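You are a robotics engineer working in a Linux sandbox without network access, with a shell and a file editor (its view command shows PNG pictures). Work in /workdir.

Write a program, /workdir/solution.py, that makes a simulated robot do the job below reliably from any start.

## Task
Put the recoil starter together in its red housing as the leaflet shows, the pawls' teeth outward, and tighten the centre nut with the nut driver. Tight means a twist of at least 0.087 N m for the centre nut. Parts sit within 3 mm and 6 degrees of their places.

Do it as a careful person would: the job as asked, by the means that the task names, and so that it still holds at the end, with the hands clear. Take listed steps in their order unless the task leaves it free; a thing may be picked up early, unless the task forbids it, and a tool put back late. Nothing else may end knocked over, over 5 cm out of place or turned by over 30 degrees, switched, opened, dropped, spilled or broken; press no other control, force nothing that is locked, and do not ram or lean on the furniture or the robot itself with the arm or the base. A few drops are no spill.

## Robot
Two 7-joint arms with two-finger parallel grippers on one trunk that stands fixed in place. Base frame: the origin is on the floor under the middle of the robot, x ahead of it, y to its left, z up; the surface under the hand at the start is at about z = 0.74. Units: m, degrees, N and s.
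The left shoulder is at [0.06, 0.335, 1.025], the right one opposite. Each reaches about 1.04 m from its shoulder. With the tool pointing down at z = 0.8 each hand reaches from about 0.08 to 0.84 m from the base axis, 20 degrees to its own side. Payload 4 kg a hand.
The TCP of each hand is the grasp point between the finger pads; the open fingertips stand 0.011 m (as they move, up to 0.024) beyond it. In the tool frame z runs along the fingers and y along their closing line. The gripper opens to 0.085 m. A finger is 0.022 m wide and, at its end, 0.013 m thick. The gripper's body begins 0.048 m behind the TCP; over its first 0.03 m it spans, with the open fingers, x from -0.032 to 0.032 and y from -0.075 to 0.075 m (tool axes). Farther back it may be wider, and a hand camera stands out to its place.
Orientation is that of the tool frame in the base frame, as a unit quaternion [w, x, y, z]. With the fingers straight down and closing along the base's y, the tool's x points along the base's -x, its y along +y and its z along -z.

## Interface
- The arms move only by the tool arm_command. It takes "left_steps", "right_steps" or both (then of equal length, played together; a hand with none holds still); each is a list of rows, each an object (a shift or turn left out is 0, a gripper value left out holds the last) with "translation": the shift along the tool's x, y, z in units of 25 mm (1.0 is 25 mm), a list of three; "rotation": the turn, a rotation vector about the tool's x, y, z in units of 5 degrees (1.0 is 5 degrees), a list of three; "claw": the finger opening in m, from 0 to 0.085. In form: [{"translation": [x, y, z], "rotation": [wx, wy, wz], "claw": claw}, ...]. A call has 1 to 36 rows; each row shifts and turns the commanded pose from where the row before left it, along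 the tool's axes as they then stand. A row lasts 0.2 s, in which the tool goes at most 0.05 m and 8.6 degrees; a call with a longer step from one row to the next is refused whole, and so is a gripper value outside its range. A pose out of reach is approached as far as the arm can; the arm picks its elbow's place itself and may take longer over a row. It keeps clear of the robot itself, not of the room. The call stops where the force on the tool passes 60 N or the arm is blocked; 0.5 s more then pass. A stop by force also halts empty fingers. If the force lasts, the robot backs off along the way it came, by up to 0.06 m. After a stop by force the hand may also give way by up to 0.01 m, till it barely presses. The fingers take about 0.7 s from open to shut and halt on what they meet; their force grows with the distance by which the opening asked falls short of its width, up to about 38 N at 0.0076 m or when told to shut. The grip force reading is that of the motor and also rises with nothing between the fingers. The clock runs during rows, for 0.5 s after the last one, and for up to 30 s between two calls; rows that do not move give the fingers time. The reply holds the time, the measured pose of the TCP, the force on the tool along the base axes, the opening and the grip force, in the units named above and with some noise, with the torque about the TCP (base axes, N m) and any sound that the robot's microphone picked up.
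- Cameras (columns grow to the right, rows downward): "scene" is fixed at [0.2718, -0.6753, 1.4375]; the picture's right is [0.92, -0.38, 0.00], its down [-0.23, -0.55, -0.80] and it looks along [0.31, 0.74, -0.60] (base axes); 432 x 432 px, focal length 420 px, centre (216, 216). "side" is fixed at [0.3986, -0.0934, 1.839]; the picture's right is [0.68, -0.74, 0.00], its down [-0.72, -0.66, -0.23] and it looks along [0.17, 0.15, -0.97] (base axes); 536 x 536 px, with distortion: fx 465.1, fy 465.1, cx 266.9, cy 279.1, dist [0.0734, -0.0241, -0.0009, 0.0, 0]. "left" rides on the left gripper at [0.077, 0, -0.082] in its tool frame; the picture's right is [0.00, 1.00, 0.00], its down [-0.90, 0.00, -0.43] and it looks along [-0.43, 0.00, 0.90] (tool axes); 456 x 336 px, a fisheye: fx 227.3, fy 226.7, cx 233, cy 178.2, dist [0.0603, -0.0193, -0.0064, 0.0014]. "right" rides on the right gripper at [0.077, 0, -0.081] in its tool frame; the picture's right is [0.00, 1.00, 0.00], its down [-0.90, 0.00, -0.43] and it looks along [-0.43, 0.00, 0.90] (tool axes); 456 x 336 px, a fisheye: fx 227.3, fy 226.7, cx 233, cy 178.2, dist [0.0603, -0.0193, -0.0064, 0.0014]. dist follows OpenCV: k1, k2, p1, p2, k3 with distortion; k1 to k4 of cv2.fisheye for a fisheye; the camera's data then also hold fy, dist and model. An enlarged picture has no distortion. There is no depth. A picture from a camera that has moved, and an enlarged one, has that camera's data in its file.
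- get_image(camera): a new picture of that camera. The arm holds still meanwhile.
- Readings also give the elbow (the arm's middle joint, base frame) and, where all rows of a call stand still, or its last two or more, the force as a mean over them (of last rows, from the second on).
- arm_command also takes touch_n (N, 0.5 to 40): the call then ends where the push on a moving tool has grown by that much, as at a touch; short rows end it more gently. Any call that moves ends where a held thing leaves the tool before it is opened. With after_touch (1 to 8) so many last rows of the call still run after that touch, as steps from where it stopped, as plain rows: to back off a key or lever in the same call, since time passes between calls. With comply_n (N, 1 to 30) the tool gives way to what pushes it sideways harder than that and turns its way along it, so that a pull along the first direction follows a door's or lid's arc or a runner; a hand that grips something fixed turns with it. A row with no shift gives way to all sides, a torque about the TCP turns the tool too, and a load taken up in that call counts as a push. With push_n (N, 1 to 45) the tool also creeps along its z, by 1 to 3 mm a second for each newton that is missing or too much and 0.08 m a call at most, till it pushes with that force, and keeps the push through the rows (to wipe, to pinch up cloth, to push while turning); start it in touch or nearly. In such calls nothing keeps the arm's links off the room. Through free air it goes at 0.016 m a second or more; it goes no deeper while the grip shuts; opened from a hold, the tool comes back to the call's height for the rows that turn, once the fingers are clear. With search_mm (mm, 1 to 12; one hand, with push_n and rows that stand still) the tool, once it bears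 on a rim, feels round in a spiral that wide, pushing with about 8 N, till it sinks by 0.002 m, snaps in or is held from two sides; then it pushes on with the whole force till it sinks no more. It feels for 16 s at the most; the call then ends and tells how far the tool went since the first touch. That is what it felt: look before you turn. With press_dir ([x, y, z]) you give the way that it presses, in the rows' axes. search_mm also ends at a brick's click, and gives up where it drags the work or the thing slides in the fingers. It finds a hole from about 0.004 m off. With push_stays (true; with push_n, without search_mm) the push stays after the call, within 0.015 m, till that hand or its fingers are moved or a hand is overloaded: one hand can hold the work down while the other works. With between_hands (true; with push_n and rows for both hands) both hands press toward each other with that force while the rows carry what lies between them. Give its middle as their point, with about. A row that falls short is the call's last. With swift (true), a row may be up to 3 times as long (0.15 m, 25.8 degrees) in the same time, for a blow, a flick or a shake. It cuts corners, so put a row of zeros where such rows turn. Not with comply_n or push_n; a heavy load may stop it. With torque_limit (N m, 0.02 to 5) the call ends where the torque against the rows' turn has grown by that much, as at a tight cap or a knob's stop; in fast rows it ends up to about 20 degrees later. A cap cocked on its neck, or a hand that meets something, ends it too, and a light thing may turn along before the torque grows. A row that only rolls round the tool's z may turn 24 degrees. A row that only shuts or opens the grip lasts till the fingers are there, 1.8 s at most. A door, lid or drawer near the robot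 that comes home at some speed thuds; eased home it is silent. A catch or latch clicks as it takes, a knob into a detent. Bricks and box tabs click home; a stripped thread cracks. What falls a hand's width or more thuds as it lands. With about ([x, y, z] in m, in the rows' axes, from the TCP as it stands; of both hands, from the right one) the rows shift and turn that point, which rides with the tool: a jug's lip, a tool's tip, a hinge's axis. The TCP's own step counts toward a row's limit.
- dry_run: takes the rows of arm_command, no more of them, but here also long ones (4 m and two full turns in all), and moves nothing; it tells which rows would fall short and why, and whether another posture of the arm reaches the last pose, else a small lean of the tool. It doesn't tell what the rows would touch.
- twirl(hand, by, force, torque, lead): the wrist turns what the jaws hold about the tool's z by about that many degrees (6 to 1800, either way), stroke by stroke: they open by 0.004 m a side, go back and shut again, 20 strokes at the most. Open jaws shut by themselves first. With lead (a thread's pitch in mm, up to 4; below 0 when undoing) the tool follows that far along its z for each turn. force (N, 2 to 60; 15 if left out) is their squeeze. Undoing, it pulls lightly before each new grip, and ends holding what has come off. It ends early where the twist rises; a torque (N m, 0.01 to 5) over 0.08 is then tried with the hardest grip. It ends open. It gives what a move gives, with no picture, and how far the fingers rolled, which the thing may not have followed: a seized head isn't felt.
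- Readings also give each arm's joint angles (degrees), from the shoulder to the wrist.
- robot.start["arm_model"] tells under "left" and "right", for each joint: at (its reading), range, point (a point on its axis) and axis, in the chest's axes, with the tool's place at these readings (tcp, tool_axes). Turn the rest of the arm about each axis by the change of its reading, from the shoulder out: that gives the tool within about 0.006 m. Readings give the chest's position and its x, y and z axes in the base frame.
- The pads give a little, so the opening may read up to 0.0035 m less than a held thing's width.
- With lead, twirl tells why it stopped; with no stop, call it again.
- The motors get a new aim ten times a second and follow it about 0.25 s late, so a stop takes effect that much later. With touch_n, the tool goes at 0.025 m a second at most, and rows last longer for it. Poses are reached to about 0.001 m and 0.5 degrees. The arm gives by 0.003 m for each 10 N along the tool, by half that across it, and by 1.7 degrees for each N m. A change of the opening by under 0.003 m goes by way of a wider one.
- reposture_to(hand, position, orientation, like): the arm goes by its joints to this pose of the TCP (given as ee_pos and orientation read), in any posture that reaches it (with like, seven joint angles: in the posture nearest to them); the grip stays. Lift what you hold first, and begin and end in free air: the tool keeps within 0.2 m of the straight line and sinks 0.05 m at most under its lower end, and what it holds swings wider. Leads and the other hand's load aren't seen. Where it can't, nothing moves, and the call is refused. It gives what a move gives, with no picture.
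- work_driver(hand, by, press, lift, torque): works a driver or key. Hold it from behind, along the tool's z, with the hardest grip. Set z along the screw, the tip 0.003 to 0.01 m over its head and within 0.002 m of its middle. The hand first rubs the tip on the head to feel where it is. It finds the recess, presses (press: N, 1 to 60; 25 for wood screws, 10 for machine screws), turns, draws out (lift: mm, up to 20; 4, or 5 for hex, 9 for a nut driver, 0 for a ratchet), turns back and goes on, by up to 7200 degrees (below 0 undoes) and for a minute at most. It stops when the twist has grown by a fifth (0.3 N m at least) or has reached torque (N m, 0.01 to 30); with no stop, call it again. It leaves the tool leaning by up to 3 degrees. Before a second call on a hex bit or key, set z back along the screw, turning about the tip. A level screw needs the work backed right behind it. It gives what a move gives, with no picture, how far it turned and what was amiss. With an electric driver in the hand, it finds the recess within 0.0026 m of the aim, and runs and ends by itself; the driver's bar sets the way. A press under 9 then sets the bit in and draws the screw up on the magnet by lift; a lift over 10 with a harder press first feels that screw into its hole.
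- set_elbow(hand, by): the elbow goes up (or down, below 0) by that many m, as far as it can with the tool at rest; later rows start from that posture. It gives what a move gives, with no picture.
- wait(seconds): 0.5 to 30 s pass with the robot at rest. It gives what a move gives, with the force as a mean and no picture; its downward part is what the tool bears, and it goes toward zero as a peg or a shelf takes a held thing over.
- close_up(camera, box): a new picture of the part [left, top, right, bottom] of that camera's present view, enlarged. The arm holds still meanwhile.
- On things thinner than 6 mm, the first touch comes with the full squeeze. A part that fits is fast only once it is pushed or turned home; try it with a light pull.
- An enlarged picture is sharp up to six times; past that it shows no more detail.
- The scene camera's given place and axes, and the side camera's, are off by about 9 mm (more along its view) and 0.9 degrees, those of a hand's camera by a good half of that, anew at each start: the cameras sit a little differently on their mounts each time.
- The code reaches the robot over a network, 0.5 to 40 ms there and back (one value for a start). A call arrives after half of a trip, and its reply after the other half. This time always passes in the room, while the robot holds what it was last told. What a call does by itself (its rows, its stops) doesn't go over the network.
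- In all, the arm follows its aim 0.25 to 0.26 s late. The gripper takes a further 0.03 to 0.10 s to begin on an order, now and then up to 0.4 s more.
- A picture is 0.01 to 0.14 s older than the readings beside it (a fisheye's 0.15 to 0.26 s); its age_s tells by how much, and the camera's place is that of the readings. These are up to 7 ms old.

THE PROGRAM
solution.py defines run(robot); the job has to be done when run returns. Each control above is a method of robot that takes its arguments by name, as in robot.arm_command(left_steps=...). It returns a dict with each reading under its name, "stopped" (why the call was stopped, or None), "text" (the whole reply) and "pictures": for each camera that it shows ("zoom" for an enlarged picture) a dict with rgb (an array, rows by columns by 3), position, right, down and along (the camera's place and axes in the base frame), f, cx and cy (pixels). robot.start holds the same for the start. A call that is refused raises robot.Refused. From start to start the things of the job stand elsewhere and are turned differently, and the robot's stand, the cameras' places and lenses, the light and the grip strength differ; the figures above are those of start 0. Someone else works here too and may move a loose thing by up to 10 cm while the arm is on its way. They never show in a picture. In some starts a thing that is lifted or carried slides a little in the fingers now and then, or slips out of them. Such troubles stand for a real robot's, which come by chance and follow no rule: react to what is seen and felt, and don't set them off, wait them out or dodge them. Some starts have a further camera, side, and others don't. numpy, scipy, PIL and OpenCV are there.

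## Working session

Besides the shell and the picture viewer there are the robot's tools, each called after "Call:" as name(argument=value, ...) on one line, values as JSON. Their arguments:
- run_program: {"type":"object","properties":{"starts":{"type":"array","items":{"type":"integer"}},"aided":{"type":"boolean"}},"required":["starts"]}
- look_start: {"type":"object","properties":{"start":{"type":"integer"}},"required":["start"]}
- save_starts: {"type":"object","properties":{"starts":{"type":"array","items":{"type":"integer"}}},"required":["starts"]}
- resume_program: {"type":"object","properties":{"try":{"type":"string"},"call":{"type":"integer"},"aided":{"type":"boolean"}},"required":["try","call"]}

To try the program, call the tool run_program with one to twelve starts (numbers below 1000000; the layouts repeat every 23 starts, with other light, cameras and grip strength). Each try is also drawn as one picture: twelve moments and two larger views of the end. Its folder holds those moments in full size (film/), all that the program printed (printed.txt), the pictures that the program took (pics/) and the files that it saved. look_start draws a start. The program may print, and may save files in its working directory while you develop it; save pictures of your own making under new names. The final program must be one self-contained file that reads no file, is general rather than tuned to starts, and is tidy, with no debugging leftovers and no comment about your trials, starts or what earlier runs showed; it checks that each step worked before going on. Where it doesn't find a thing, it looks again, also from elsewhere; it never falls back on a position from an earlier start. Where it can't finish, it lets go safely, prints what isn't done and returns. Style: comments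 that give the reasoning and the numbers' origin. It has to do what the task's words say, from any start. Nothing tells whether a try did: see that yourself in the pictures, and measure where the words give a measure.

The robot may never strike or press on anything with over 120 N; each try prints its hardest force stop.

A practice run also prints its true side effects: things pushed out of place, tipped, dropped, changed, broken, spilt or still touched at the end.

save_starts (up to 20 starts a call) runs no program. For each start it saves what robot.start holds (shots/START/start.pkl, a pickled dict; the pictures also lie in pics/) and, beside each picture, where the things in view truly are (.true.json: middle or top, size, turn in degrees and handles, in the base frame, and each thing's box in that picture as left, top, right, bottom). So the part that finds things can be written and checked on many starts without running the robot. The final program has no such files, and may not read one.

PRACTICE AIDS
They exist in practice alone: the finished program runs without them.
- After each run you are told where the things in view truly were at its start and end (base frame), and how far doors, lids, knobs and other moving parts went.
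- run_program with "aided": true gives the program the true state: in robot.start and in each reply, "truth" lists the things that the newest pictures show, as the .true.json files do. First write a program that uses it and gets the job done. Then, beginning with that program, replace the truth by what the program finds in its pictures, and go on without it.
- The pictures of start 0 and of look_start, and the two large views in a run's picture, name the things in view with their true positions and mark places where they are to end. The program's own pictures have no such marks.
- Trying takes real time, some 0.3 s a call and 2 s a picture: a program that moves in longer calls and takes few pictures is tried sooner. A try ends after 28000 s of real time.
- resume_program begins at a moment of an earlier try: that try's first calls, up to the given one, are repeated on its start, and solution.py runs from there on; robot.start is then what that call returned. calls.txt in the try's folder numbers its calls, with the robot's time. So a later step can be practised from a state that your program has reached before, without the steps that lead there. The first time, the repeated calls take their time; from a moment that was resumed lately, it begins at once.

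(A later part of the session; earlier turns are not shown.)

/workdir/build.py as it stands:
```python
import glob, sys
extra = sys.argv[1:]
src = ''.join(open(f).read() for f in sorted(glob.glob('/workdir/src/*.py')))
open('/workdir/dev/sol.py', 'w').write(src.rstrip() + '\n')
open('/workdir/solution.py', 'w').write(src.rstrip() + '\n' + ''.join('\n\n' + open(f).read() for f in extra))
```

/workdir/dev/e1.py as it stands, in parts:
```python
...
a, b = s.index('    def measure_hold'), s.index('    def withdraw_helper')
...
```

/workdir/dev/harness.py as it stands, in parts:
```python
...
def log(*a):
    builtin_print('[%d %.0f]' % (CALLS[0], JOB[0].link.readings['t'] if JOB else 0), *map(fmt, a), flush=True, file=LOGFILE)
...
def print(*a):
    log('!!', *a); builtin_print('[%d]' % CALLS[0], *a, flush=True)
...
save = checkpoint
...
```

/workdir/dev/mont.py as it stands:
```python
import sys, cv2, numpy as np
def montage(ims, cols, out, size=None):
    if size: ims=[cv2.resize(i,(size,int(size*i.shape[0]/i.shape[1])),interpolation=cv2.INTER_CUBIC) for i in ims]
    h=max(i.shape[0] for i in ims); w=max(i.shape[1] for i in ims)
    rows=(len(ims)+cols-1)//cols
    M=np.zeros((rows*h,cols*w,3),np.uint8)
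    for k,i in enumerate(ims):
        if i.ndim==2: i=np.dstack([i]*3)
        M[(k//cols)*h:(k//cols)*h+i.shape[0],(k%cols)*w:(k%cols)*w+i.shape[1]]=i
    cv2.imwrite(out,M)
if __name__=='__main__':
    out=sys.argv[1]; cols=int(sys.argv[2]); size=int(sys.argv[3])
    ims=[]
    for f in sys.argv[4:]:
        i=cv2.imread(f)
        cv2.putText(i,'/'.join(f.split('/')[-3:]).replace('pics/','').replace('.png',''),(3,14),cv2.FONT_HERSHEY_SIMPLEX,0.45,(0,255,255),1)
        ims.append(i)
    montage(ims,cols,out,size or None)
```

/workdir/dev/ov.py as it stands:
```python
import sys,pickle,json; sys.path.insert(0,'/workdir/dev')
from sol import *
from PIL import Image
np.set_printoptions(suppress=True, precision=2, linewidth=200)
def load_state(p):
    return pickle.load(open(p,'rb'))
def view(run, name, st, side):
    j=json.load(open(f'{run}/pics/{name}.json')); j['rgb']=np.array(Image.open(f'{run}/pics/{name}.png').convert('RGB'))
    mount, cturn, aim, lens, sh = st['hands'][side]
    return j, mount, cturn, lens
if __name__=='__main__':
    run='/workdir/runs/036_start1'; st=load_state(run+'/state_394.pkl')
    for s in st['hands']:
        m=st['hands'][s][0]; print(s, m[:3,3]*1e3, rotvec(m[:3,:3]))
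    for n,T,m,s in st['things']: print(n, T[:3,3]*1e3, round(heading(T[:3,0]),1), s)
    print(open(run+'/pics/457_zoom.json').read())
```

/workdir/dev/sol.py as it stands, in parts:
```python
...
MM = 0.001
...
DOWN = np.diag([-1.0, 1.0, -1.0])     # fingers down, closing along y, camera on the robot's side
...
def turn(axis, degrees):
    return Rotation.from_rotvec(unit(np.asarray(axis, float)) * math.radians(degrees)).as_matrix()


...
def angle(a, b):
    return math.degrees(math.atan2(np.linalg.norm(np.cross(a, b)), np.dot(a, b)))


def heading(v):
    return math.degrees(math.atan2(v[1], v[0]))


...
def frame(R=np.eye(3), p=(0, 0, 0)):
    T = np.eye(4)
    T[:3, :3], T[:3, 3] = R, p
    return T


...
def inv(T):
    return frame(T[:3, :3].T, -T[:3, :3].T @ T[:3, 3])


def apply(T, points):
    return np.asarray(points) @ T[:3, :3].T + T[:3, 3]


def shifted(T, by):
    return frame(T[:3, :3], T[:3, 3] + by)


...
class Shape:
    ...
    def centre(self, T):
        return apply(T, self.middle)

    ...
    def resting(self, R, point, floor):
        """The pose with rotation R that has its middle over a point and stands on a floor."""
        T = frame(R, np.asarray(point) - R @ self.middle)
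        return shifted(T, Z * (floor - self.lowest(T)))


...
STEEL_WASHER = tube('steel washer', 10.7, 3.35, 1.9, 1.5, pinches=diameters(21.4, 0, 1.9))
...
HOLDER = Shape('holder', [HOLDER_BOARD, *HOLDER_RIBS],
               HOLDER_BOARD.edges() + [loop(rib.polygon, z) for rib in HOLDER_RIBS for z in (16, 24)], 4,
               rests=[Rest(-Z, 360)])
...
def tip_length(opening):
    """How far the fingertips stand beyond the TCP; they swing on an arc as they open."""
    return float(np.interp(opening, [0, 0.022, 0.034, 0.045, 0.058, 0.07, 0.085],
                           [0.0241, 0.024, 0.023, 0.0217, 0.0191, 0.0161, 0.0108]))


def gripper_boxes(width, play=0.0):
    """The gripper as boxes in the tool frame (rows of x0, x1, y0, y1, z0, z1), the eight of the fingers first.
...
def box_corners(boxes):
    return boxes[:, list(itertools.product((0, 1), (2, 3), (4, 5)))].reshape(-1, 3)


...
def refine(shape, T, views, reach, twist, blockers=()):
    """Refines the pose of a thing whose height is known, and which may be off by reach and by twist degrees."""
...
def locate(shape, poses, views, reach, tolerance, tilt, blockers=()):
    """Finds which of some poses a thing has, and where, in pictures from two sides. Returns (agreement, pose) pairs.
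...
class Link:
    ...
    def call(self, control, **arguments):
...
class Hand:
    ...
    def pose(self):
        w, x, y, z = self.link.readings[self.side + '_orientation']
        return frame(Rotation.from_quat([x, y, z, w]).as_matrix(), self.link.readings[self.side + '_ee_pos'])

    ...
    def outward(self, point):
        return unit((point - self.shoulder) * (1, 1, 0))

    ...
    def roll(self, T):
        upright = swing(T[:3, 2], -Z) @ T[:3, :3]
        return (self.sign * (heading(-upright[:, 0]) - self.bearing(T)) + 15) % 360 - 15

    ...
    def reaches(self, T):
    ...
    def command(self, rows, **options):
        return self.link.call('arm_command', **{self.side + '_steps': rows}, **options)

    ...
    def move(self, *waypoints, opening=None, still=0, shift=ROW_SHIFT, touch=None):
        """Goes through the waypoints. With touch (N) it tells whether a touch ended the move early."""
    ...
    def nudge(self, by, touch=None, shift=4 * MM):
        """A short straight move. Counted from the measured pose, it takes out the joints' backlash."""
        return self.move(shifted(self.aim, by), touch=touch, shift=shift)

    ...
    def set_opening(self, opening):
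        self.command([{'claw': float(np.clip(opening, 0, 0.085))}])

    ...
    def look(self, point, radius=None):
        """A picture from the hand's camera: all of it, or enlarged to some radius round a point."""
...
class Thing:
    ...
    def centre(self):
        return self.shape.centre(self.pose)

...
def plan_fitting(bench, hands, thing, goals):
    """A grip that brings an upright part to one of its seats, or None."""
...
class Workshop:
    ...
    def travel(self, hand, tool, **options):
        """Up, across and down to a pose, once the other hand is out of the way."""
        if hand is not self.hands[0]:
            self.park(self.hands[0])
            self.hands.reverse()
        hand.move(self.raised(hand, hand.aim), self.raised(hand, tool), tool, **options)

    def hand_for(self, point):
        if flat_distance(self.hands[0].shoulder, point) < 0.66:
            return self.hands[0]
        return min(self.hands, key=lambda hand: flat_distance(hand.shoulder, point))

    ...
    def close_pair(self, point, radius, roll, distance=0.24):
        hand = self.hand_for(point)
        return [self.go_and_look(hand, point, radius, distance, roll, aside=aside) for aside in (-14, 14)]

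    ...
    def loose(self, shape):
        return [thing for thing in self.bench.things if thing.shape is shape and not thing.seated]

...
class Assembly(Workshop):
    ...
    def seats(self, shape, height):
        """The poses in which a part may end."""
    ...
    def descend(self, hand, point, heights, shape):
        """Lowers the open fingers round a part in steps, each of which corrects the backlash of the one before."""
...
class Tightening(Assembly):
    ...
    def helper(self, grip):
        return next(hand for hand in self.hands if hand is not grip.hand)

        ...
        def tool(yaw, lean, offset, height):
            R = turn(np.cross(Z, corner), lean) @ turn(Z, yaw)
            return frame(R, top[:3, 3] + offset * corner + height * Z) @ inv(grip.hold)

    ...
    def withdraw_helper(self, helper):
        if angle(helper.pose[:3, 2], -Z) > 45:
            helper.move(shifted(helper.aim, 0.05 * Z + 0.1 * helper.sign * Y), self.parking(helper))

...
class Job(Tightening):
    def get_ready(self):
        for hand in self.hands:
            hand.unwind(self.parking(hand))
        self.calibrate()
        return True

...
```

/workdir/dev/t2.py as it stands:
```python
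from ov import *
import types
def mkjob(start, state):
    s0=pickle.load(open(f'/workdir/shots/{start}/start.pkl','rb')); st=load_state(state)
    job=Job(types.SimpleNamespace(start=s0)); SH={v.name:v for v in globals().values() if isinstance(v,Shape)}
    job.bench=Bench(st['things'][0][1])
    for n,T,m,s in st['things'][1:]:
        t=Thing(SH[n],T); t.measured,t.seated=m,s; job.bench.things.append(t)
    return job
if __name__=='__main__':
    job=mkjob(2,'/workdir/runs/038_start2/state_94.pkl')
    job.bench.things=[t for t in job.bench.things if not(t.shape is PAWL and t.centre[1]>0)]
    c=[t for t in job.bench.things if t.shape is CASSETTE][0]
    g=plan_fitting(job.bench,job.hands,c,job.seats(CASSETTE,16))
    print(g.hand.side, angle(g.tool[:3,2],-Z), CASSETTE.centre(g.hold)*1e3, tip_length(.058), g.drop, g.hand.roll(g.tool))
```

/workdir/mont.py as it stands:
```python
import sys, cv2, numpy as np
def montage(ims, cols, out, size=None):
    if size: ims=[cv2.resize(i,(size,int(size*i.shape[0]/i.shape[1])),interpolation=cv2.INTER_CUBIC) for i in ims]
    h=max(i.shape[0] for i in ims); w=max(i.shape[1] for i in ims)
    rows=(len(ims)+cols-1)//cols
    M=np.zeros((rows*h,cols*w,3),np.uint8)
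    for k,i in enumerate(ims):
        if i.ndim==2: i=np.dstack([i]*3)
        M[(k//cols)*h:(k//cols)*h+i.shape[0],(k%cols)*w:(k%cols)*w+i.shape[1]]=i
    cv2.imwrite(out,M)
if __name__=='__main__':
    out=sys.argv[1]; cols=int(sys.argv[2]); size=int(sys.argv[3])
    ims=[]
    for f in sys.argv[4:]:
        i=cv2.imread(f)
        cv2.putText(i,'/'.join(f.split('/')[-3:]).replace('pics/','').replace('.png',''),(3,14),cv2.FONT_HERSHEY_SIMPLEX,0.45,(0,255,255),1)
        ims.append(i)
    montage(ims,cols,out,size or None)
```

```bash
cd /workdir; grep -v "^      " runs/043_start5/log.txt | awk -F'[][ ]' '$2>=470 && $2<=630' | cut -c1-210; echo; grep -v "^      " runs/043_start2/log.txt | awk -F'[][ ]' '$2>=375' | cut -c1-210
```

```text
[473 941] insert guide plate [0. 0.] 0.3 0.0 [-2.7  1.1  0.3] [-0.25  0.03]
[479 948] seat guide plate 0.93 [ 0.05 -0.16 -0.15] 0.3 -0.9 [([0.556, 0.099, 0.821], 161.0, 0)]
[479 948] CHECKPOINT 6 cpu 452
[481 953] hover steel washer 0.92 [-0.15 -0.23 -0.  ]
[485 957] grip steel washer [ 0.65 -1.01  0.57] -11.1
[486 958] !! Trying again, as the fingers did not close on the steel washer as planned.
[492 964] inspect steel washer 0.95 [0.5516, -0.211, 0.7575] 0 0 [([0.551, -0.212, 0.757], -108.0, 0)] 
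[494 969] hover steel washer 0.91 [ 0.26 -0.04 -0.  ]
[498 973] grip steel washer [ 0.19 -0.06 -0.93] -11.2
[499 974] !! Trying again, as the fingers did not close on the steel washer as planned.
[532 996] confirm holder [4.79 2.05 4.42 2.  ]
[532 996] confirm nut driver [2.37]
[537 1033] inspect steel washer 0.96 [0.5509, -0.211, 0.7573] 0 0 [([0.551, -0.211, 0.757], -108.0, 0)] 
[537 1033] stock 
[539 1044] hover steel washer 0.88 [ 0.26  0.02 -0.  ]
[543 1048] grip steel washer [-0.8   0.88  1.02] -11.1
[544 1049] !! Trying again, as the fingers did not close on the steel washer as planned.
[550 1058] inspect steel washer 0.94 [0.5481, -0.2107, 0.7573] 0 0 [([0.548, -0.211, 0.757], -108.0, 0)] 
[552 1063] hover steel washer 0.93 [ 0.04 -0.46 -0.  ]
[556 1067] grip steel washer [-0.33 -0.91  0.42] -11.3
[557 1068] !! Trying again, as the fingers did not close on the steel washer as planned.
[563 1077] inspect steel washer 0.95 [0.5496, -0.2114, 0.7573] 0 0 [([0.549, -0.212, 0.757], -108.0, 0)] 
[565 1081] hover steel washer 0.92 [ 0.38  0.25 -0.  ]
[569 1085] grip steel washer [-0.69 -0.32 -0.18] -11.3
[570 1086] !! Trying again, as the fingers did not close on the steel washer as planned.
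[603 1109] confirm holder [4.8  2.4  4.45 2.05]
[603 1109] confirm nut driver [2.52]
[608 1147] inspect steel washer 0.96 [0.5472, -0.2123, 0.7573] 0 0 [([0.547, -0.213, 0.757], -107.0, 0)] 
[612 1159] inspect centre nut 0.75 [0.4025, -0.2691, 0.7429] 0 0 [([0.403, -0.27, 0.742], -105.0, 0)] 
[612 1159] stock 
[614 1163] hover steel washer 0.92 [ 0.1  0.3 -0. ]
[618 1167] grip steel washer [-0.67 -0.09 -0.38] -10.6
[619 1168] !! Trying again, as the fingers did not close on the steel washer as planned.
[625 1176] inspect steel washer 0.94 [0.5523, -0.2105, 0.7573] 0 0 [([0.552, -0.211, 0.757], -107.0, 0)] 
[625 1176] !! Trying again, as the fingers find no room round the steel washer.
[627 1181] !! Trying again, as the fingers find no room round the steel washer.

[376 804] seat guide plate 0.93 [ 0.95 -0.15 -0.37] 0.4 4.2 [([0.556, 0.05, 0.821], -164.0, 0)]
[376 804] CHECKPOINT 6 cpu 388
[378 808] hover steel washer 0.91 [ 0.4  -0.22 -0.  ]
[382 811] grip steel washer [0.31 0.3  0.29] 0.5
[384 814]   SOUND thud
[387 817] DROP steel washer 0.133 [([0.585, -0.089, 0.744], -100.0, 166)]
[387 817] !! Trying again, as the test dropped it.
[393 822]   leaning? 0.09 0.24 60 [0.5667, 0.0024, 0.8458]
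[393 822] inspect steel washer 0.0 [0.5572, 0.0186, 0.7904] 0 1 [([0.585, -0.089, 0.744], -100.0, 166)] 
[424 844] confirm holder [3.81 1.82 2.21 1.48]
[424 844] confirm nut driver [1.26]
[429 882] inspect steel washer 0.95 [0.5844, -0.0895, 0.7446] 0 4 [([0.585, -0.089, 0.744], -100.0, 166)] 
[429 882] stock 
[429 882] !! Trying again, as the steel washer was not where it was thought to be.
[462 909] confirm holder [3.91 1.83 2.19 1.47]
[462 909] confirm nut driver [1.26]
[467 948]   leaning? 0.65 0.67 8 [0.5963, -0.0811, 0.7429]
[467 948] inspect centre nut 0.65 [0.5964, -0.0808, 0.7423] 0 0 [([0.596, -0.081, 0.742], 159.0, 0)] 
[467 948] stock 
[471 961] inspect steel washer 0.97 [0.5852, -0.0892, 0.7409] 0 0 [([0.585, -0.089, 0.744], -100.0, 166)] 
[473 967] hover steel washer 0.72 [-1.12 -0.99  0.  ]
[477 971] grip steel washer [ 0.19  0.22 -0.17] 0.8
[479 974] inhand steel washer 0.67 [ 0.21 -0.11 -2.07] [-0.33 10.19  0.19] [0.5544, 0.0503, 0.846] [([0.555, 0.051, 0.847], -90.0, 166)]
[483 978] insert steel washer [0. 0.] 2.9 0.0 [-0.8 -0.4  3.1] [ 0.03 -0.61]
[486 980] insert steel washer [0. 0.] 3.0 0.0 [-3.2 -1.8  4.1] [ 0.05 -0.06]
[489 982] insert steel washer [0.9 0. ] 3.0 0.0 [-6.3 -2.3  4.5] [ 0.1  -0.31]
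[492 984] insert steel washer [0.  0.9] 3.0 0.0 [-7.9 -8.4  2.6] [ 0.12 -0.08]
[495 986] insert steel washer [-0.9  0. ] 3.5 0.0 [-4.  -5.8  1. ] [-0.22  0.01]
[498 989] insert steel washer [-0.  -0.9] 3.0 0.0 [-3.8 -2.6  2.4] [-0.03 -0.31]
[501 991] insert steel washer [1.8 0. ] 3.0 0.0 [-12.2  -5.2   3.9] [ 0.36 -0.22]
[504 994] insert steel washer [1.27 1.27] 3.1 0.0 [-10.8  -1.5   3.8] [1.78 3.61]
[507 996] insert steel washer [0.  1.8] 3.1 0.0 [-1.8  4.2  0.7] [1.2  2.54]
[508 997]   stop arm_command stopped in row 1 (right hand): the force on the tool changed
[508 997] insert steel washer [-1.27  1.27] 3.5 0.0 [1.  0.9 0.5] [0.98 2.6 ]
[509 998]   stop arm_command stopped in row 2 (right hand): the force on the tool changed
[509 998] insert steel washer [-1.8  0. ] 5.4 0.0 [ 2.3  1.1 -0.3] [0.83 2.87]
[510 999]   stop arm_command stopped in row 2 (right hand): the force on the tool changed
[510 999] insert steel washer [-1.27 -1.27] 5.4 0.0 [2.6 2.7 0.4] [0.48 3.09]
[511 1000]   stop arm_command stopped in row 2 (right hand): the force on the tool changed
[511 1000] insert steel washer [-0.  -1.8] 4.6 0.0 [1.9 0.6 0.2] [0.82 2.77]
[512 1002]   stop arm_command stopped in row 2 (right hand): the force on the tool changed
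[512 1002] insert steel washer [ 1.27 -1.27] 4.7 0.0 [0.6 1.4 0. ] [0.7  2.79]
[512 1002] !! Trying again, as the steel washer does not go in.
[513 1002] !! Gave up, as there is no place to put the steel washer down. Not done: fitting the steel washer, running the nut down, setting the reel ahead, tightening the nut, putting the driver back, lining th
[514 1004] !! The hands are not yet clear, as there is no place to put the steel washer down.
[515 1005] !! The hands are not yet clear, as there is no place to put the steel washer down.
[516 1007] !! The hands are not yet clear, as there is no place to put the steel washer down.
```

```bash
cd /workdir; sed -n 480,487p runs/043_start5/calls.txt | cut -c1-330; ls runs/043_start5/pics | wc -l; ls runs/043_start5/pics | grep -v json | awk 'NR>150' | head -80 | tr '\n' ' '; cd dev; cat > /tmp/t.py <<'E'
from t2 import *
job=mkjob(5,'/workdir/runs/043_start5/state_479.pkl')
w=job.loose(STEEL_WASHER)[0]; h=job.loose(HOLDER)[0]
g=plan_fitting(job.bench,job.hands,w,job.seats(STEEL_WASHER,87))
print(w.centre,w.bottom,job.bench.table,heading(h.pose[:3,0]),apply(inv(h.pose),w.centre)*1e3)
print(g.hand.side,heading(g.tool[:3,1]),angle(g.tool[:3,2],-Z),g.tool[:3,3],g.drop,g.play, apply(inv(g.tool),w.centre)*1e3)
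E
cp /tmp/t.py t3.py; python3 t3.py
```

```text
480 952.6 s arm_command
481 952.7 s close_up
482 953.9 s arm_command
483 954.8 s arm_command
484 955.8 s arm_command
485 956.9 s arm_command
486 957.9 s arm_command
487 959.0 s arm_command
798
365_zoom.png 373_zoom.png 375_zoom.png 377_zoom.png 383_zoom.png 394_zoom.png 396_zoom.png 399_zoom.png 408_scene.png 411_zoom.png 413_zoom.png 416_zoom.png 418_zoom.png 420_right.png 421_zoom.png 422_zoom.png 423_zoom.png 425_right.png 426_zoom.png 427_zoom.png 428_zoom.png 430_right.png 431_zoom.png 432_zoom.png 433_zoom.png 436_left.png 437_zoom.png 438_zoom.png 439_zoom.png 441_left.png 442_zoom.png 443_zoom.png 444_zoom.png 446_left.png 447_zoom.png 448_zoom.png 449_zoom.png 452_zoom.png 454_zoom.png 458_left.png 459_zoom.png 460_zoom.png 461_zoom.png 463_left.png 464_zoom.png 465_zoom.png 466_zoom.png 468_left.png 469_zoom.png 470_zoom.png 471_zoom.png 474_right.png 475_zoom.png 476_zoom.png 477_zoom.png 479_right.png 480_zoom.png 481_zoom.png 482_zoom.png 484_right.png 485_zoom.png 486_zoom.png 487_zoom.png 490_zoom.png 492_zoom.png 494_zoom.png 496_zoom.png 498_zoom.png 500_zoom.png 502_zoom.png 508_zoom.png 517_zoom.png 519_zoom.png 521_zoom.png 531_zoom.png 533_zoom.png 535_zoom.png 544_right.png 545_zoom.png 546_zoom.png [ 0.55 -0.2   0.77] 0.7645780594321796 0.7405792441696714 -89.9746509430638 [ 0.05 49.46 24.95]
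right 80.51346712511948 0.0 [ 0.55 -0.2   0.79] 0.001878031521286086 0.004 [ 0.   0.  21.4]
```

```bash
cd /workdir; cat > dev/r16.py <<'E'
def tw(job):
    r = job.link.call('get_image', camera='scene'); return [(t['centre'], t['tilt']) for t in r['truth'] if 'steel' in t['name']]
def run(robot):
    job = Job(robot); job.get_ready(); b = job.bench
    T = {t['name']: t for t in robot.start['truth']}
    c = np.array(T['steel washer']['centre']); yaw = T['steel washer']['yaw']
    hand = job.hand_for(c); log('table', b.table)
    def tool(p, yaw, tilt=0): return min((frame(turn(Z, yaw + k) @ DOWN @ turn(Y, tilt), p) for k in (0, 180)), key=lambda T: abs(hand.roll(T) - 100))
    def see(c):
        views = job.close_pair(c, 0.022, 15)
        s, P = max(locate(STEEL_WASHER, [STEEL_WASHER.resting(np.eye(3), c, c[2] - .001)], views, .012, .7 * MM, 3), key=lambda r: r[0])
        P = refine(STEEL_WASHER, STEEL_WASHER.resting(np.eye(3), STEEL_WASHER.centre(P), c[2] - .001), views, .004, 0)
        return STEEL_WASHER.centre(P)
    # where do the tips meet the table?
    spot = np.array([0.43, -0.05, 0.74])
    for opening in (0.0294, 0.021):
        job.travel(hand, tool(spot + 0.035 * Z, yaw + 90), opening=opening)
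        hand.nudge(-0.008 * Z); hand.move(shifted(hand.aim, -0.008 * Z), touch=2, shift=MM)
        job.link.call('wait', seconds=1); log('touch', opening, hand.pose[2, 3] - .74, hand.force, tip_length(opening))
        hand.nudge(-0.001 * Z); job.link.call('wait', seconds=1); log('touch', opening, hand.pose[2, 3] - .74, hand.force)
    for below, off in ((3.5, 1), (3.5, -1), (2.5, 1), (2.5, -1), (1.5, 1), (1.5, -1), (1, 1), (0.5, 1), (0, 1)):
        p = see(c); p[2] = 0.764 - below * MM + 0.024
        job.travel(hand, tool(p + 0.02 * Z, yaw + 90), opening=0.0294)
        job.descend(hand, p + off * MM * hand.aim[:3, 1], [0.01, 0.005], STEEL_WASHER)
        z = hand.pose[2, 3]; hand.set_opening(0.0104); o = hand.opening
        log('RIB', below, round((0.764 + .024 - z) * 1e3, 2), round(o * 1e3, 1), tw(job))
        if o < 0.018: break
        hand.nudge(-off * MM * hand.aim[:3, 1]); hand.set_opening(0.027); hand.nudge(0.02 * Z, shift=.02)
    else:
        hand.nudge(-0.02 * Z, shift=.01); hand.set_opening(0.0104); hand.nudge(0.02 * Z, shift=.02); job.travel(hand, tool(spot + 0.027 * Z, yaw + 90))
    hand.set_opening(0.0294); hand.nudge(0.02 * Z, shift=.02)
    for mode in ('touch', 'push3', 'push6', 'touch', 'push3', 'push6', 'press', 'press', 'tilt', 'tilt', 'gentle', 'gentle'):
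        c = np.array(tw(job)[0][0]); floor = round(c[2] - .001, 3)
        p = see(c); p[2] = floor + tip_length(0.0294); tilt = 15 * (mode == 'tilt')
        T = tool(p, yaw + 90, tilt)
        if tilt:
            pads = apply(T, box_corners(gripper_boxes(0.0294)[[0, 4]])); low = pads[np.argsort(pads[:, 2])[:4]].mean(0); T = shifted(T, [*p[:2], floor] - low); p = T[:3, 3].copy()
        job.travel(hand, shifted(T, 0.02 * Z), opening=0.0294)
        job.descend(hand, p + 2 * MM * Z, [0.01, 0.004], STEEL_WASHER)
        hand.move(shifted(hand.aim, -0.005 * Z), touch=2, shift=MM); z0 = hand.pose[2, 3]; f0 = hand.force
        if mode == 'press': hand.nudge(-1.5 * MM * Z)
        if mode.startswith('push'): hand.command([{}, {}, {'claw': 0.0104}, {}, {}, {}], push_n=float(mode[4:])); hand.aim = hand.pose
        elif mode == 'gentle': hand.set_opening(0.018)
        else: hand.set_opening(0.0104)
        o = hand.opening; z = hand.pose[2, 3]; f = hand.force
        hand.nudge(0.02 * Z, shift=.01)
        log('FLAT', mode, round((z0 - p[2]) * 1e3, 2), round((z - p[2]) * 1e3, 2), f0, f, round(o * 1e3, 1), round(hand.opening * 1e3, 1), tw(job))
        hand.nudge(-0.018 * Z, shift=.01); hand.set_opening(0.0294); hand.nudge(0.02 * Z, shift=.02)
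E
python3 build.py dev/harness.py dev/r16.py
```

```text
(no output)
```

Call:
run_program(starts=[5], aided=true)

```text
start 5: the program crashed; ended at 309 s after 276 calls; force stops 0; side effects: rs holder is still touched; picture: runs/044_start5/film.png
truly, at the start (base frame, m): spring cassette middle [0.744, 0.36, 0.746], turned 60.0 degrees; blue thrust washer middle [0.55, -0.136, 0.766], turned -90.0 degrees; rope reel middle [0.517, 0.383, 0.755], turned 49.0 degrees; orange pawl middle [0.44, 0.088, 0.747], turned 27.0 degrees; orange pawl middle [0.609, 0.134, 0.763], turned -79.0 degrees; friction spring middle [0.469, 0.022, 0.758], turned -108.0 degrees; guide plate middle [0.664, -0.172, 0.746], turned 80.0 degrees; steel washer middle [0.55, -0.196, 0.765], turned -90.0 degrees; centre nut middle [0.403, -0.27, 0.742], turned -105.0 degrees; starter parts holder middle [0.5, -0.196, 0.752], turned -90.0 degrees; nut driver middle [0.698, 0.08, 0.755], turned -91.0 degrees
truly, at the end (base frame, m): spring cassette middle [0.744, 0.36, 0.746], turned 60.0 degrees; blue thrust washer middle [0.551, -0.133, 0.767], turned -92.0 degrees; rope reel middle [0.517, 0.383, 0.755], turned 49.0 degrees; orange pawl middle [0.44, 0.088, 0.747], turned 27.0 degrees; orange pawl middle [0.609, 0.134, 0.763], turned -79.0 degrees; friction spring middle [0.469, 0.022, 0.758], turned -108.0 degrees; guide plate middle [0.664, -0.172, 0.746], turned 80.0 degrees; steel washer middle [0.552, -0.178, 0.757], turned -94.0 degrees; centre nut middle [0.403, -0.27, 0.742], turned -105.0 degrees; starter parts holder middle [0.501, -0.195, 0.752], turned -90.0 degrees; nut driver middle [0.698, 0.08, 0.755], turned -91.0 degrees; leaflet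 middle [0.933, 0.063, 0.873], turned -79.0 degrees
Traceback (most recent call last):
  File "solution.py", line 2278, in run
    job.descend(hand, p + 2 * MM * Z, [0.01, 0.004], STEEL_WASHER)
    ~~~~~~~~~~~^^^^^^^^^^^^^^^^^^^^^^^^^^^^^^^^^^^^^^^^^^^^^^^^^^^
  File "solution.py", line 1568, in descend
    raise Trouble(f'a finger met something beside the {shape.name}')
<run_path>.Trouble: a finger met something beside the steel washer
```

```bash
cd /workdir; grep -E "table|touch|RIB|FLAT|!!" runs/044_start5/log.txt | cut -c1-200
```

```text
[21 48] table 0.7404
[26 63] touch 0.0294 0.0238 [ 0.07 -0.06  0.  ] 0.0234
[28 65] touch 0.0294 0.0238 [-1.26 -0.04  2.37]
[32 72] touch 0.021 0.0243 [0.37 0.05 0.14] 0.024
[34 74] touch 0.021 0.0243 [-0.43 -0.12  2.54]
[44 84] RIB 3.5 3.4 22.0 [([0.55, -0.195, 0.765], 0)]
[57 97] RIB 3.5 4.1 22.0 [([0.55, -0.196, 0.765], 0)]
[70 109] RIB 2.5 2.0 21.9 [([0.551, -0.193, 0.765], 0)]
[83 121] RIB 2.5 1.3 22.0 [([0.551, -0.194, 0.765], 0)]
[96 133] RIB 1.5 0.6 22.0 [([0.551, -0.192, 0.765], 1)]
[109 145] RIB 1.5 1.7 21.9 [([0.551, -0.195, 0.765], 0)]
[122 158] RIB 1 1.0 22.2 [([0.552, -0.193, 0.765], 0)]
[135 170] RIB 0.5 -0.1 10.4 [([0.553, -0.196, 0.77], 57)]
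[150 184] FLAT touch -3.28 -3.18 [-0.9  0.3 -0.1] [ 0.15 -0.03  0.1 ] 22.1 22.1 [([0.552, -0.196, 0.784], 1)]
[166 201] FLAT push3 -1.48 -3.58 [0.1 0.3 0.2] [-0.36 -0.2   1.97] 21.7 21.7 [([0.553, -0.193, 0.784], 1)]
[182 217] FLAT push6 -3.68 -7.48 [ 0.3  0.4 -0.8] [-0.16 -0.86  4.16] 21.6 21.6 [([0.553, -0.193, 0.782], 0)]
[198 232] FLAT touch -3.18 -3.28 [-0.3  0.2 -1.1] [-0.11  0.39 -0.13] 22.3 22.3 [([0.553, -0.194, 0.786], 1)]
[214 249] FLAT push3 -1.48 -3.88 [0.3 0.2 0.5] [-0.54 -0.25  1.99] 21.9 21.9 [([0.553, -0.194, 0.784], 1)]
[230 266] FLAT push6 -1.78 -7.28 [-0.9 -0.2 -0.1] [-1.17 -0.6   3.8 ] 21.6 21.6 [([0.553, -0.193, 0.782], 0)]
[247 282] FLAT press -2.98 -3.78 [-0.3  0.3 -0.3] [0.02 0.32 0.22] 22.0 22.0 [([0.553, -0.191, 0.785], 0)]
[264 298] FLAT press -3.38 -4.38 [ 0.1 -0.2  0.4] [-0.13  0.13  0.22] 21.9 21.9 [([0.552, -0.192, 0.785], 1)]
```

```bash
cd /workdir; python3 - <<'E'
s=open('dev/r16.py').read()
a=s.index("    for opening in (0.0294, 0.021):"); b=s.index("    hand.set_opening(0.0294); hand.nudge(0.02 * Z, shift=.02)\n    for mode")
s=s[:a]+'''    p = see(c); p[2] = 0.764 - 3.5 * MM + 0.024
    job.travel(hand, tool(p + 0.02 * Z, yaw + 90), opening=0.0294)
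    job.descend(hand, p, [0.01, 0.005], STEEL_WASHER); hand.set_opening(0.0104)
    job.travel(hand, tool(spot + 0.026 * Z, yaw + 90))
'''+s[b:]
s=s.replace("('touch', 'push3', 'push6', 'touch', 'push3', 'push6', 'press', 'press', 'tilt', 'tilt', 'gentle', 'gentle')","('touch', 'push3', 'push6', 'press', 'tilt', 'gentle') * 2 + ('push12', 'push12')")
s=s.replace("floor = round(c[2] - .001, 3)","floor = b.table; c[2] = floor + .001")
open('dev/r16.py','w').write(s)
E
python3 build.py dev/harness.py dev/r16.py
```

```text
(no output)
```

Call:
run_program(starts=[5], aided=true)

```text
start 5: the program crashed; ended at 291 s after 240 calls; force stops 0; side effects: rs washer is still touched; picture: runs/045_start5/film.png
truly, at the start (base frame, m): spring cassette middle [0.744, 0.36, 0.746], turned 60.0 degrees; blue thrust washer middle [0.55, -0.136, 0.766], turned -90.0 degrees; rope reel middle [0.517, 0.383, 0.755], turned 49.0 degrees; orange pawl middle [0.44, 0.088, 0.747], turned 27.0 degrees; orange pawl middle [0.609, 0.134, 0.763], turned -79.0 degrees; friction spring middle [0.469, 0.022, 0.758], turned -108.0 degrees; guide plate middle [0.664, -0.172, 0.746], turned 80.0 degrees; steel washer middle [0.55, -0.196, 0.765], turned -90.0 degrees; centre nut middle [0.403, -0.27, 0.742], turned -105.0 degrees; starter parts holder middle [0.5, -0.196, 0.752], turned -90.0 degrees; nut driver middle [0.698, 0.08, 0.755], turned -91.0 degrees
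truly, at the end (base frame, m): spring cassette middle [0.744, 0.36, 0.746], turned 60.0 degrees; blue thrust washer middle [0.55, -0.136, 0.766], turned -90.0 degrees; rope reel middle [0.517, 0.383, 0.755], turned 49.0 degrees; orange pawl middle [0.44, 0.088, 0.747], turned 27.0 degrees; orange pawl middle [0.609, 0.134, 0.763], turned -79.0 degrees; friction spring middle [0.469, 0.022, 0.758], turned -108.0 degrees; guide plate middle [0.664, -0.172, 0.746], turned 80.0 degrees; steel washer middle [0.457, -0.052, 0.741], turned -75.0 degrees; centre nut middle [0.403, -0.27, 0.742], turned -105.0 degrees; starter parts holder middle [0.5, -0.196, 0.752], turned -90.0 degrees; nut driver middle [0.698, 0.08, 0.755], turned -91.0 degrees
Traceback (most recent call last):
  File "solution.py", line 2274, in run
    hand.nudge(0.02 * Z, shift=.01)
    ~~~~~~~~~~^^^^^^^^^^^^^^^^^^^^^
  File "solution.py", line 832, in nudge
    return self.move(shifted(self.aim, by), touch=touch, shift=shift)
           ~~~~~~~~~^^^^^^^^^^^^^^^^^^^^^^^^^^^^^^^^^^^^^^^^^^^^^^^^^
  File "solution.py", line 820, in move
    raise Trouble(f'the {self.side} hand {stopped}')
<run_path>.Trouble: the right hand stopped in row 3 (right hand): the held thing left the tool; the commanded pose is now the measured one
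```

```bash
cd /workdir; grep -E "table|RIB|FLAT|!!" runs/045_start5/log.txt | cut -c1-200
```

```text
[21 47] table 0.7404
[47 86] FLAT touch -0.06 2.44 [ 0.  -0.4  0.4] [-0.07 -0.54  4.73] 9.9 10.3 [([0.426, -0.051, 0.741], 0)]
[63 103] FLAT push3 -0.26 0.34 [-1.1 -0.7  0.2] [-0.35 -0.75  3.19] 9.8 9.8 [([0.454, -0.065, 0.741], 0)]
[79 119] FLAT push6 -0.26 2.54 [-0.4 -0.6  0.3] [-1.12 -1.54  7.26] 10.5 10.5 [([0.455, -0.065, 0.741], 0)]
[96 136] FLAT press -0.26 2.14 [-1.2  0.3  0.8] [-0.2  -0.84  6.37] 10.2 10.0 [([0.455, -0.065, 0.741], 0)]
[112 153] FLAT tilt -0.11 2.19 [0.1 0.3 1.1] [ 0.3  -0.35  2.71] 10.8 10.8 [([0.456, -0.058, 0.741], 0)]
[128 174] FLAT gentle -0.26 2.24 [-0.3 -0.4  0.6] [-0.17 -1.23  4.51] 18.1 18.1 [([0.456, -0.058, 0.741], 0)]
[144 194] FLAT touch -0.16 2.54 [1.  0.2 0.6] [ 0.1  -0.68  4.61] 10.0 10.0 [([0.456, -0.058, 0.741], 0)]
[160 210] FLAT push3 -0.06 2.34 [0.3 0.1 0.7] [-0.81 -0.04  4.79] 10.2 10.2 [([0.456, -0.059, 0.741], 0)]
[176 226] FLAT push6 -0.26 2.64 [ 0.1 -0.1  0.8] [-0.38 -0.83  6.63] 9.4 9.4 [([0.456, -0.058, 0.741], 0)]
[193 243] FLAT press -0.06 2.34 [-0.7  0.5 -0.1] [-0.21 -1.12  6.22] 10.5 10.2 [([0.456, -0.06, 0.741], 0)]
[209 260] FLAT tilt -0.21 1.59 [0.8, -0.6, 0.8] [ 0.46 -0.74  3.32] 10.4 10.6 [([0.457, -0.054, 0.741], 0)]
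[225 275] FLAT gentle 0.04 2.04 [0.4 0.7 1.6] [ 0.18 -0.22  2.91] 17.8 17.8 [([0.457, -0.052, 0.741], 0)]
```

```bash
cd /workdir; python3 - <<'E'
s=open('dev/r16.py').read()
a=s.index("    for mode in")
s=s[:a]+'''    for claw, push, tilt in MODES:
      try:
        c = np.array(tw(job)[0][0]); floor = b.table; c[2] = floor + .001
        p = see(c); p[2] = floor + tip_length(0.0294)
        T = tool(p, yaw + 90, 0)
        if tilt:
            T = max((T @ frame(turn(Y, k * tilt)) for k in (1, -1)), key=lambda T: (hand.reaches(T), T[:3, 2] @ hand.outward(p)))
            pads = apply(T, box_corners(gripper_boxes(0.0294)[[0, 4]])); low = pads[np.argsort(pads[:, 2])[:4]].mean(0); T = shifted(T, [*p[:2], floor] - low); p = T[:3, 3].copy()
        job.travel(hand, shifted(T, 0.02 * Z), opening=0.0294)
        job.descend(hand, p + 2 * MM * Z, [0.01, 0.004], STEEL_WASHER)
        hand.move(shifted(hand.aim, -0.005 * Z), touch=2, shift=MM); z0 = hand.pose[2, 3]
        if push: hand.nudge(-push * 0.3 * MM * Z); job.link.call('wait', seconds=.5)
        f0 = hand.force; z1 = hand.pose[2, 3]
        hand.set_opening(claw * MM)
        o = hand.opening; z = hand.pose[2, 3]; f = hand.force; ff = job.link.readings[hand.side + '_finger_force']
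        try: hand.nudge((0.02 + push * .0003) * Z, shift=.005)
        except Trouble as t: log(t)
        log('FLAT', claw, push, tilt, round((z1 - z0) * 1e3, 2), round((z - z0) * 1e3, 2), f0[2], f[2], ff, round(o * 1e3, 1), round(hand.opening * 1e3, 1), tw(job))
        hand.nudge((z0 + 0.002 - hand.pose[2, 3]) * Z, shift=.01, touch=3); hand.set_opening(0.0294); hand.nudge(0.02 * Z, shift=.02)
      except Trouble as t: log('FLAT trouble', t); hand.nudge(0.03 * Z)
MODES = [(21.3, 0, 0), (20.6, 0, 0), (20.6, 8, 0), (19.8, 8, 0), (20.6, 16, 0), (19, 16, 0), (10.4, 16, 0), (19, 30, 0), (10.4, 30, 0), (20.6, 4, 45), (19, 8, 45), (10.4, 8, 45), (21.3, 4, 0), (21, 25, 0)]
'''
open('dev/r16.py','w').write(s)
E
python3 build.py dev/harness.py dev/r16.py
```

```text
(no output)
```

Call:
run_program(starts=[5], aided=true)

```text
start 5: the program crashed; ended at 209 s after 168 calls; force stops 0; side effects: none; picture: runs/046_start5/film.png
truly, at the start (base frame, m): spring cassette middle [0.744, 0.36, 0.746], turned 60.0 degrees; blue thrust washer middle [0.55, -0.136, 0.766], turned -90.0 degrees; rope reel middle [0.517, 0.383, 0.755], turned 49.0 degrees; orange pawl middle [0.44, 0.088, 0.747], turned 27.0 degrees; orange pawl middle [0.609, 0.134, 0.763], turned -79.0 degrees; friction spring middle [0.469, 0.022, 0.758], turned -108.0 degrees; guide plate middle [0.664, -0.172, 0.746], turned 80.0 degrees; steel washer middle [0.55, -0.196, 0.765], turned -90.0 degrees; centre nut middle [0.403, -0.27, 0.742], turned -105.0 degrees; starter parts holder middle [0.5, -0.196, 0.752], turned -90.0 degrees; nut driver middle [0.698, 0.08, 0.755], turned -91.0 degrees
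truly, at the end (base frame, m): spring cassette middle [0.744, 0.36, 0.746], turned 60.0 degrees; blue thrust washer middle [0.55, -0.136, 0.766], turned -90.0 degrees; rope reel middle [0.517, 0.383, 0.755], turned 49.0 degrees; orange pawl middle [0.44, 0.088, 0.747], turned 27.0 degrees; orange pawl middle [0.609, 0.134, 0.763], turned -79.0 degrees; friction spring middle [0.469, 0.022, 0.758], turned -108.0 degrees; guide plate middle [0.664, -0.172, 0.746], turned 80.0 degrees; steel washer middle [0.427, -0.049, 0.741], turned -88.0 degrees; centre nut middle [0.403, -0.27, 0.742], turned -105.0 degrees; starter parts holder middle [0.5, -0.196, 0.752], turned -90.0 degrees; nut driver middle [0.698, 0.08, 0.755], turned -91.0 degrees
Traceback (most recent call last):
  File "solution.py", line 2271, in run
    if push: hand.nudge(-push * 0.3 * MM * Z); job.link.call('wait', seconds=.5)
             ~~~~~~~~~~^^^^^^^^^^^^^^^^^^^^^^
  File "solution.py", line 832, in nudge
    return self.move(shifted(self.aim, by), touch=touch, shift=shift)
           ~~~~~~~~~^^^^^^^^^^^^^^^^^^^^^^^^^^^^^^^^^^^^^^^^^^^^^^^^^
  File "solution.py", line 825, in move
    raise Trouble(f'the {self.side} hand fell short')
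<run_path>.Trouble: the right hand fell short

During handling of the above exception, another exception occurred:

Traceback (most recent call last):
  File "solution.py", line 2279, in run
    except Trouble as t: log('FLAT trouble', t); hand.nudge(0.03 * Z)
                                                 ~~~~~~~~~~^^^^^^^^^^
  File "solution.py", line 832, in nudge
    return self.move(shifted(self.aim, by), touch=touch, shift=shift)
           ~~~~~~~~~^^^^^^^^^^^^^^^^^^^^^^^^^^^^^^^^^^^^^^^^^^^^^^^^^
  File "solution.py", line 825, in move
    raise Trouble(f'the {self.side} hand fell short')
<run_path>.Trouble: the right hand fell short
```

```bash
cd /workdir; grep -E "table|RIB|FLAT|!!|left the" runs/046_start5/log.txt | cut -c1-200
```

```text
[21 49] table 0.7405
[47 84] FLAT 21.3 0 0 0.0 1.6 0.9 2.43 0.5 21.1 21.1 [([0.428, -0.05, 0.741], 0)]
[63 100] FLAT 20.6 0 0 0.0 1.7 0.9 2.36 0.0 20.6 20.6 [([0.428, -0.05, 0.741], 0)]
[81 119] FLAT 20.6 8 0 0.0 0.6 3.23 5.39 0.9 21.1 20.7 [([0.428, -0.051, 0.741], 0)]
[98 137]   stop arm_command stopped in row 4 (right hand): the held thing left the tool; the commanded pose is now the measured one
[98 137] the right hand stopped in row 4 (right hand): the held thing left the tool; the commanded pose is now the measured one
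[99 137] FLAT 19.8 8 0 0.0 1.4 4.0 6.04 3.0 20.8 19.6 [([0.427, -0.051, 0.741], 0)]
[116 155]   stop arm_command stopped in row 4 (right hand): the held thing left the tool; the commanded pose is now the measured one
[116 155] the right hand stopped in row 4 (right hand): the held thing left the tool; the commanded pose is now the measured one
[117 155] FLAT 20.6 16 0 0.0 1.1 10.04 11.31 3.9 20.9 19.6 [([0.428, -0.051, 0.741], 0)]
[135 173] FLAT 19 16 0 0.0 2.5 8.31 11.78 1.8 18.6 18.9 [([0.427, -0.051, 0.741], 0)]
[152 192]   stop arm_command stopped in row 4 (right hand): the held thing left the tool; the commanded pose is now the measured one
[152 192] the right hand stopped in row 4 (right hand): the held thing left the tool; the commanded pose is now the measured one
[153 192] FLAT 10.4 16 0 -0.1 2.5 10.24 13.93 3.0 10.6 10.0 [([0.427, -0.049, 0.741], 0)]
[167 207] FLAT trouble the right hand fell short
```

```bash
cd /workdir; python3 - <<'E'
s=open('dev/r16.py').read()
a=s.index("MODES = [")
s=s[:a]+"MODES = [(20.6, 0, 45), (19, 4, 45), (10.4, 4, 45), (20.6, 0, 30), (19, 4, 55), (10.4, 4, 55), (20.6, 0, 55)]\n"
s=s.replace("    for claw, push, tilt in MODES:","""    helper = [h for h in job.hands if h is not hand][0]
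    P = np.array([0.5, 0, 0.97]); job.travel(hand, tool(P, 90), opening=0.02)
    inward = -helper.sign * Y
    lookout = frame(np.c_[Z, np.cross(inward, Z), inward], P - 0.1 * Z - 0.075 * inward)
    helper.move(shifted(lookout, 0.05 * Z - 0.1 * inward), lookout, still=3)
    from PIL import Image
    Image.fromarray(helper.look(P - .02 * Z, .025).rgb).save('tip1.png')
    hand.move(tool(P, 0), still=3); Image.fromarray(helper.look(P - .02 * Z, .025).rgb).save('tip2.png')
    job.withdraw_helper(helper)
    for claw, push, tilt in MODES:""")
open('dev/r16.py','w').write(s)
E
python3 build.py dev/harness.py dev/r16.py
```

```text
(no output)
```

Call:
run_program(starts=[5], aided=true)

```text
start 5: the program ran to its end; ended at 232 s after 160 calls; force stops 0; side effects: none; picture: runs/047_start5/film.png
truly, at the start (base frame, m): spring cassette middle [0.744, 0.36, 0.746], turned 60.0 degrees; blue thrust washer middle [0.55, -0.136, 0.766], turned -90.0 degrees; rope reel middle [0.517, 0.383, 0.755], turned 49.0 degrees; orange pawl middle [0.44, 0.088, 0.747], turned 27.0 degrees; orange pawl middle [0.609, 0.134, 0.763], turned -79.0 degrees; friction spring middle [0.469, 0.022, 0.758], turned -108.0 degrees; guide plate middle [0.664, -0.172, 0.746], turned 80.0 degrees; steel washer middle [0.55, -0.196, 0.765], turned -90.0 degrees; centre nut middle [0.403, -0.27, 0.742], turned -105.0 degrees; starter parts holder middle [0.5, -0.196, 0.752], turned -90.0 degrees; nut driver middle [0.698, 0.08, 0.755], turned -91.0 degrees
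truly, at the end (base frame, m): spring cassette middle [0.744, 0.36, 0.746], turned 60.0 degrees; blue thrust washer middle [0.55, -0.136, 0.766], turned -90.0 degrees; rope reel middle [0.517, 0.383, 0.755], turned 49.0 degrees; orange pawl middle [0.44, 0.088, 0.747], turned 27.0 degrees; orange pawl middle [0.609, 0.134, 0.763], turned -79.0 degrees; friction spring middle [0.469, 0.022, 0.758], turned -108.0 degrees; guide plate middle [0.664, -0.172, 0.746], turned 80.0 degrees; steel washer middle [0.433, -0.047, 0.741], turned -77.0 degrees; centre nut middle [0.403, -0.27, 0.742], turned -105.0 degrees; starter parts holder middle [0.5, -0.196, 0.752], turned -90.0 degrees; nut driver middle [0.698, 0.08, 0.755], turned -91.0 degrees
```

```bash
cd /workdir; grep -E "table|RIB|FLAT|!!|left the" runs/047_start5/log.txt | cut -c1-200; python3 mont.py v/tip.png 2 456 runs/047_start5/tip1.png runs/047_start5/tip2.png
```

```text
[21 49] table 0.7405
[53 103] FLAT 20.6 0 45 0.0 0.3 1.2 0.75 1.0 21.3 21.3 [([0.428, -0.051, 0.741], 0)]
[70 124]   stop arm_command stopped in row 3 (right hand): the held thing left the tool; the commanded pose is now the measured one
[70 124] the right hand stopped in row 3 (right hand): the held thing left the tool; the commanded pose is now the measured one
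[71 124] FLAT 19 4 45 -0.3 0.2 2.84 3.51 7.0 21.6 19.1 [([0.43, -0.051, 0.741], 0)]
[89 149] FLAT 10.4 4 45 0.0 2.1 2.37 6.65 0.0 10.1 10.1 [([0.435, -0.049, 0.741], 0)]
[104 167]   stop arm_command stopped in row 4 (right hand): the held thing left the tool; the commanded pose is now the measured one
[104 167] the right hand stopped in row 4 (right hand): the held thing left the tool; the commanded pose is now the measured one
[105 167] FLAT 20.6 0 30 0.0 1.7 0.3 2.55 3.0 19.5 20.4 [([0.435, -0.047, 0.741], 0)]
[123 188] FLAT 19 4 55 0.1 0.2 2.97 2.97 6.6 21.1 21.1 [([0.435, -0.047, 0.761], 0)]
[141 209] FLAT 10.4 4 55 -0.1 0.2 2.64 3.49 36.1 20.9 20.9 [([0.434, -0.048, 0.762], 0)]
[157 229] FLAT 20.6 0 55 0.0 0.3 0.4 1.3 2.4 21.4 21.4 [([0.434, -0.047, 0.76], 0)]
```

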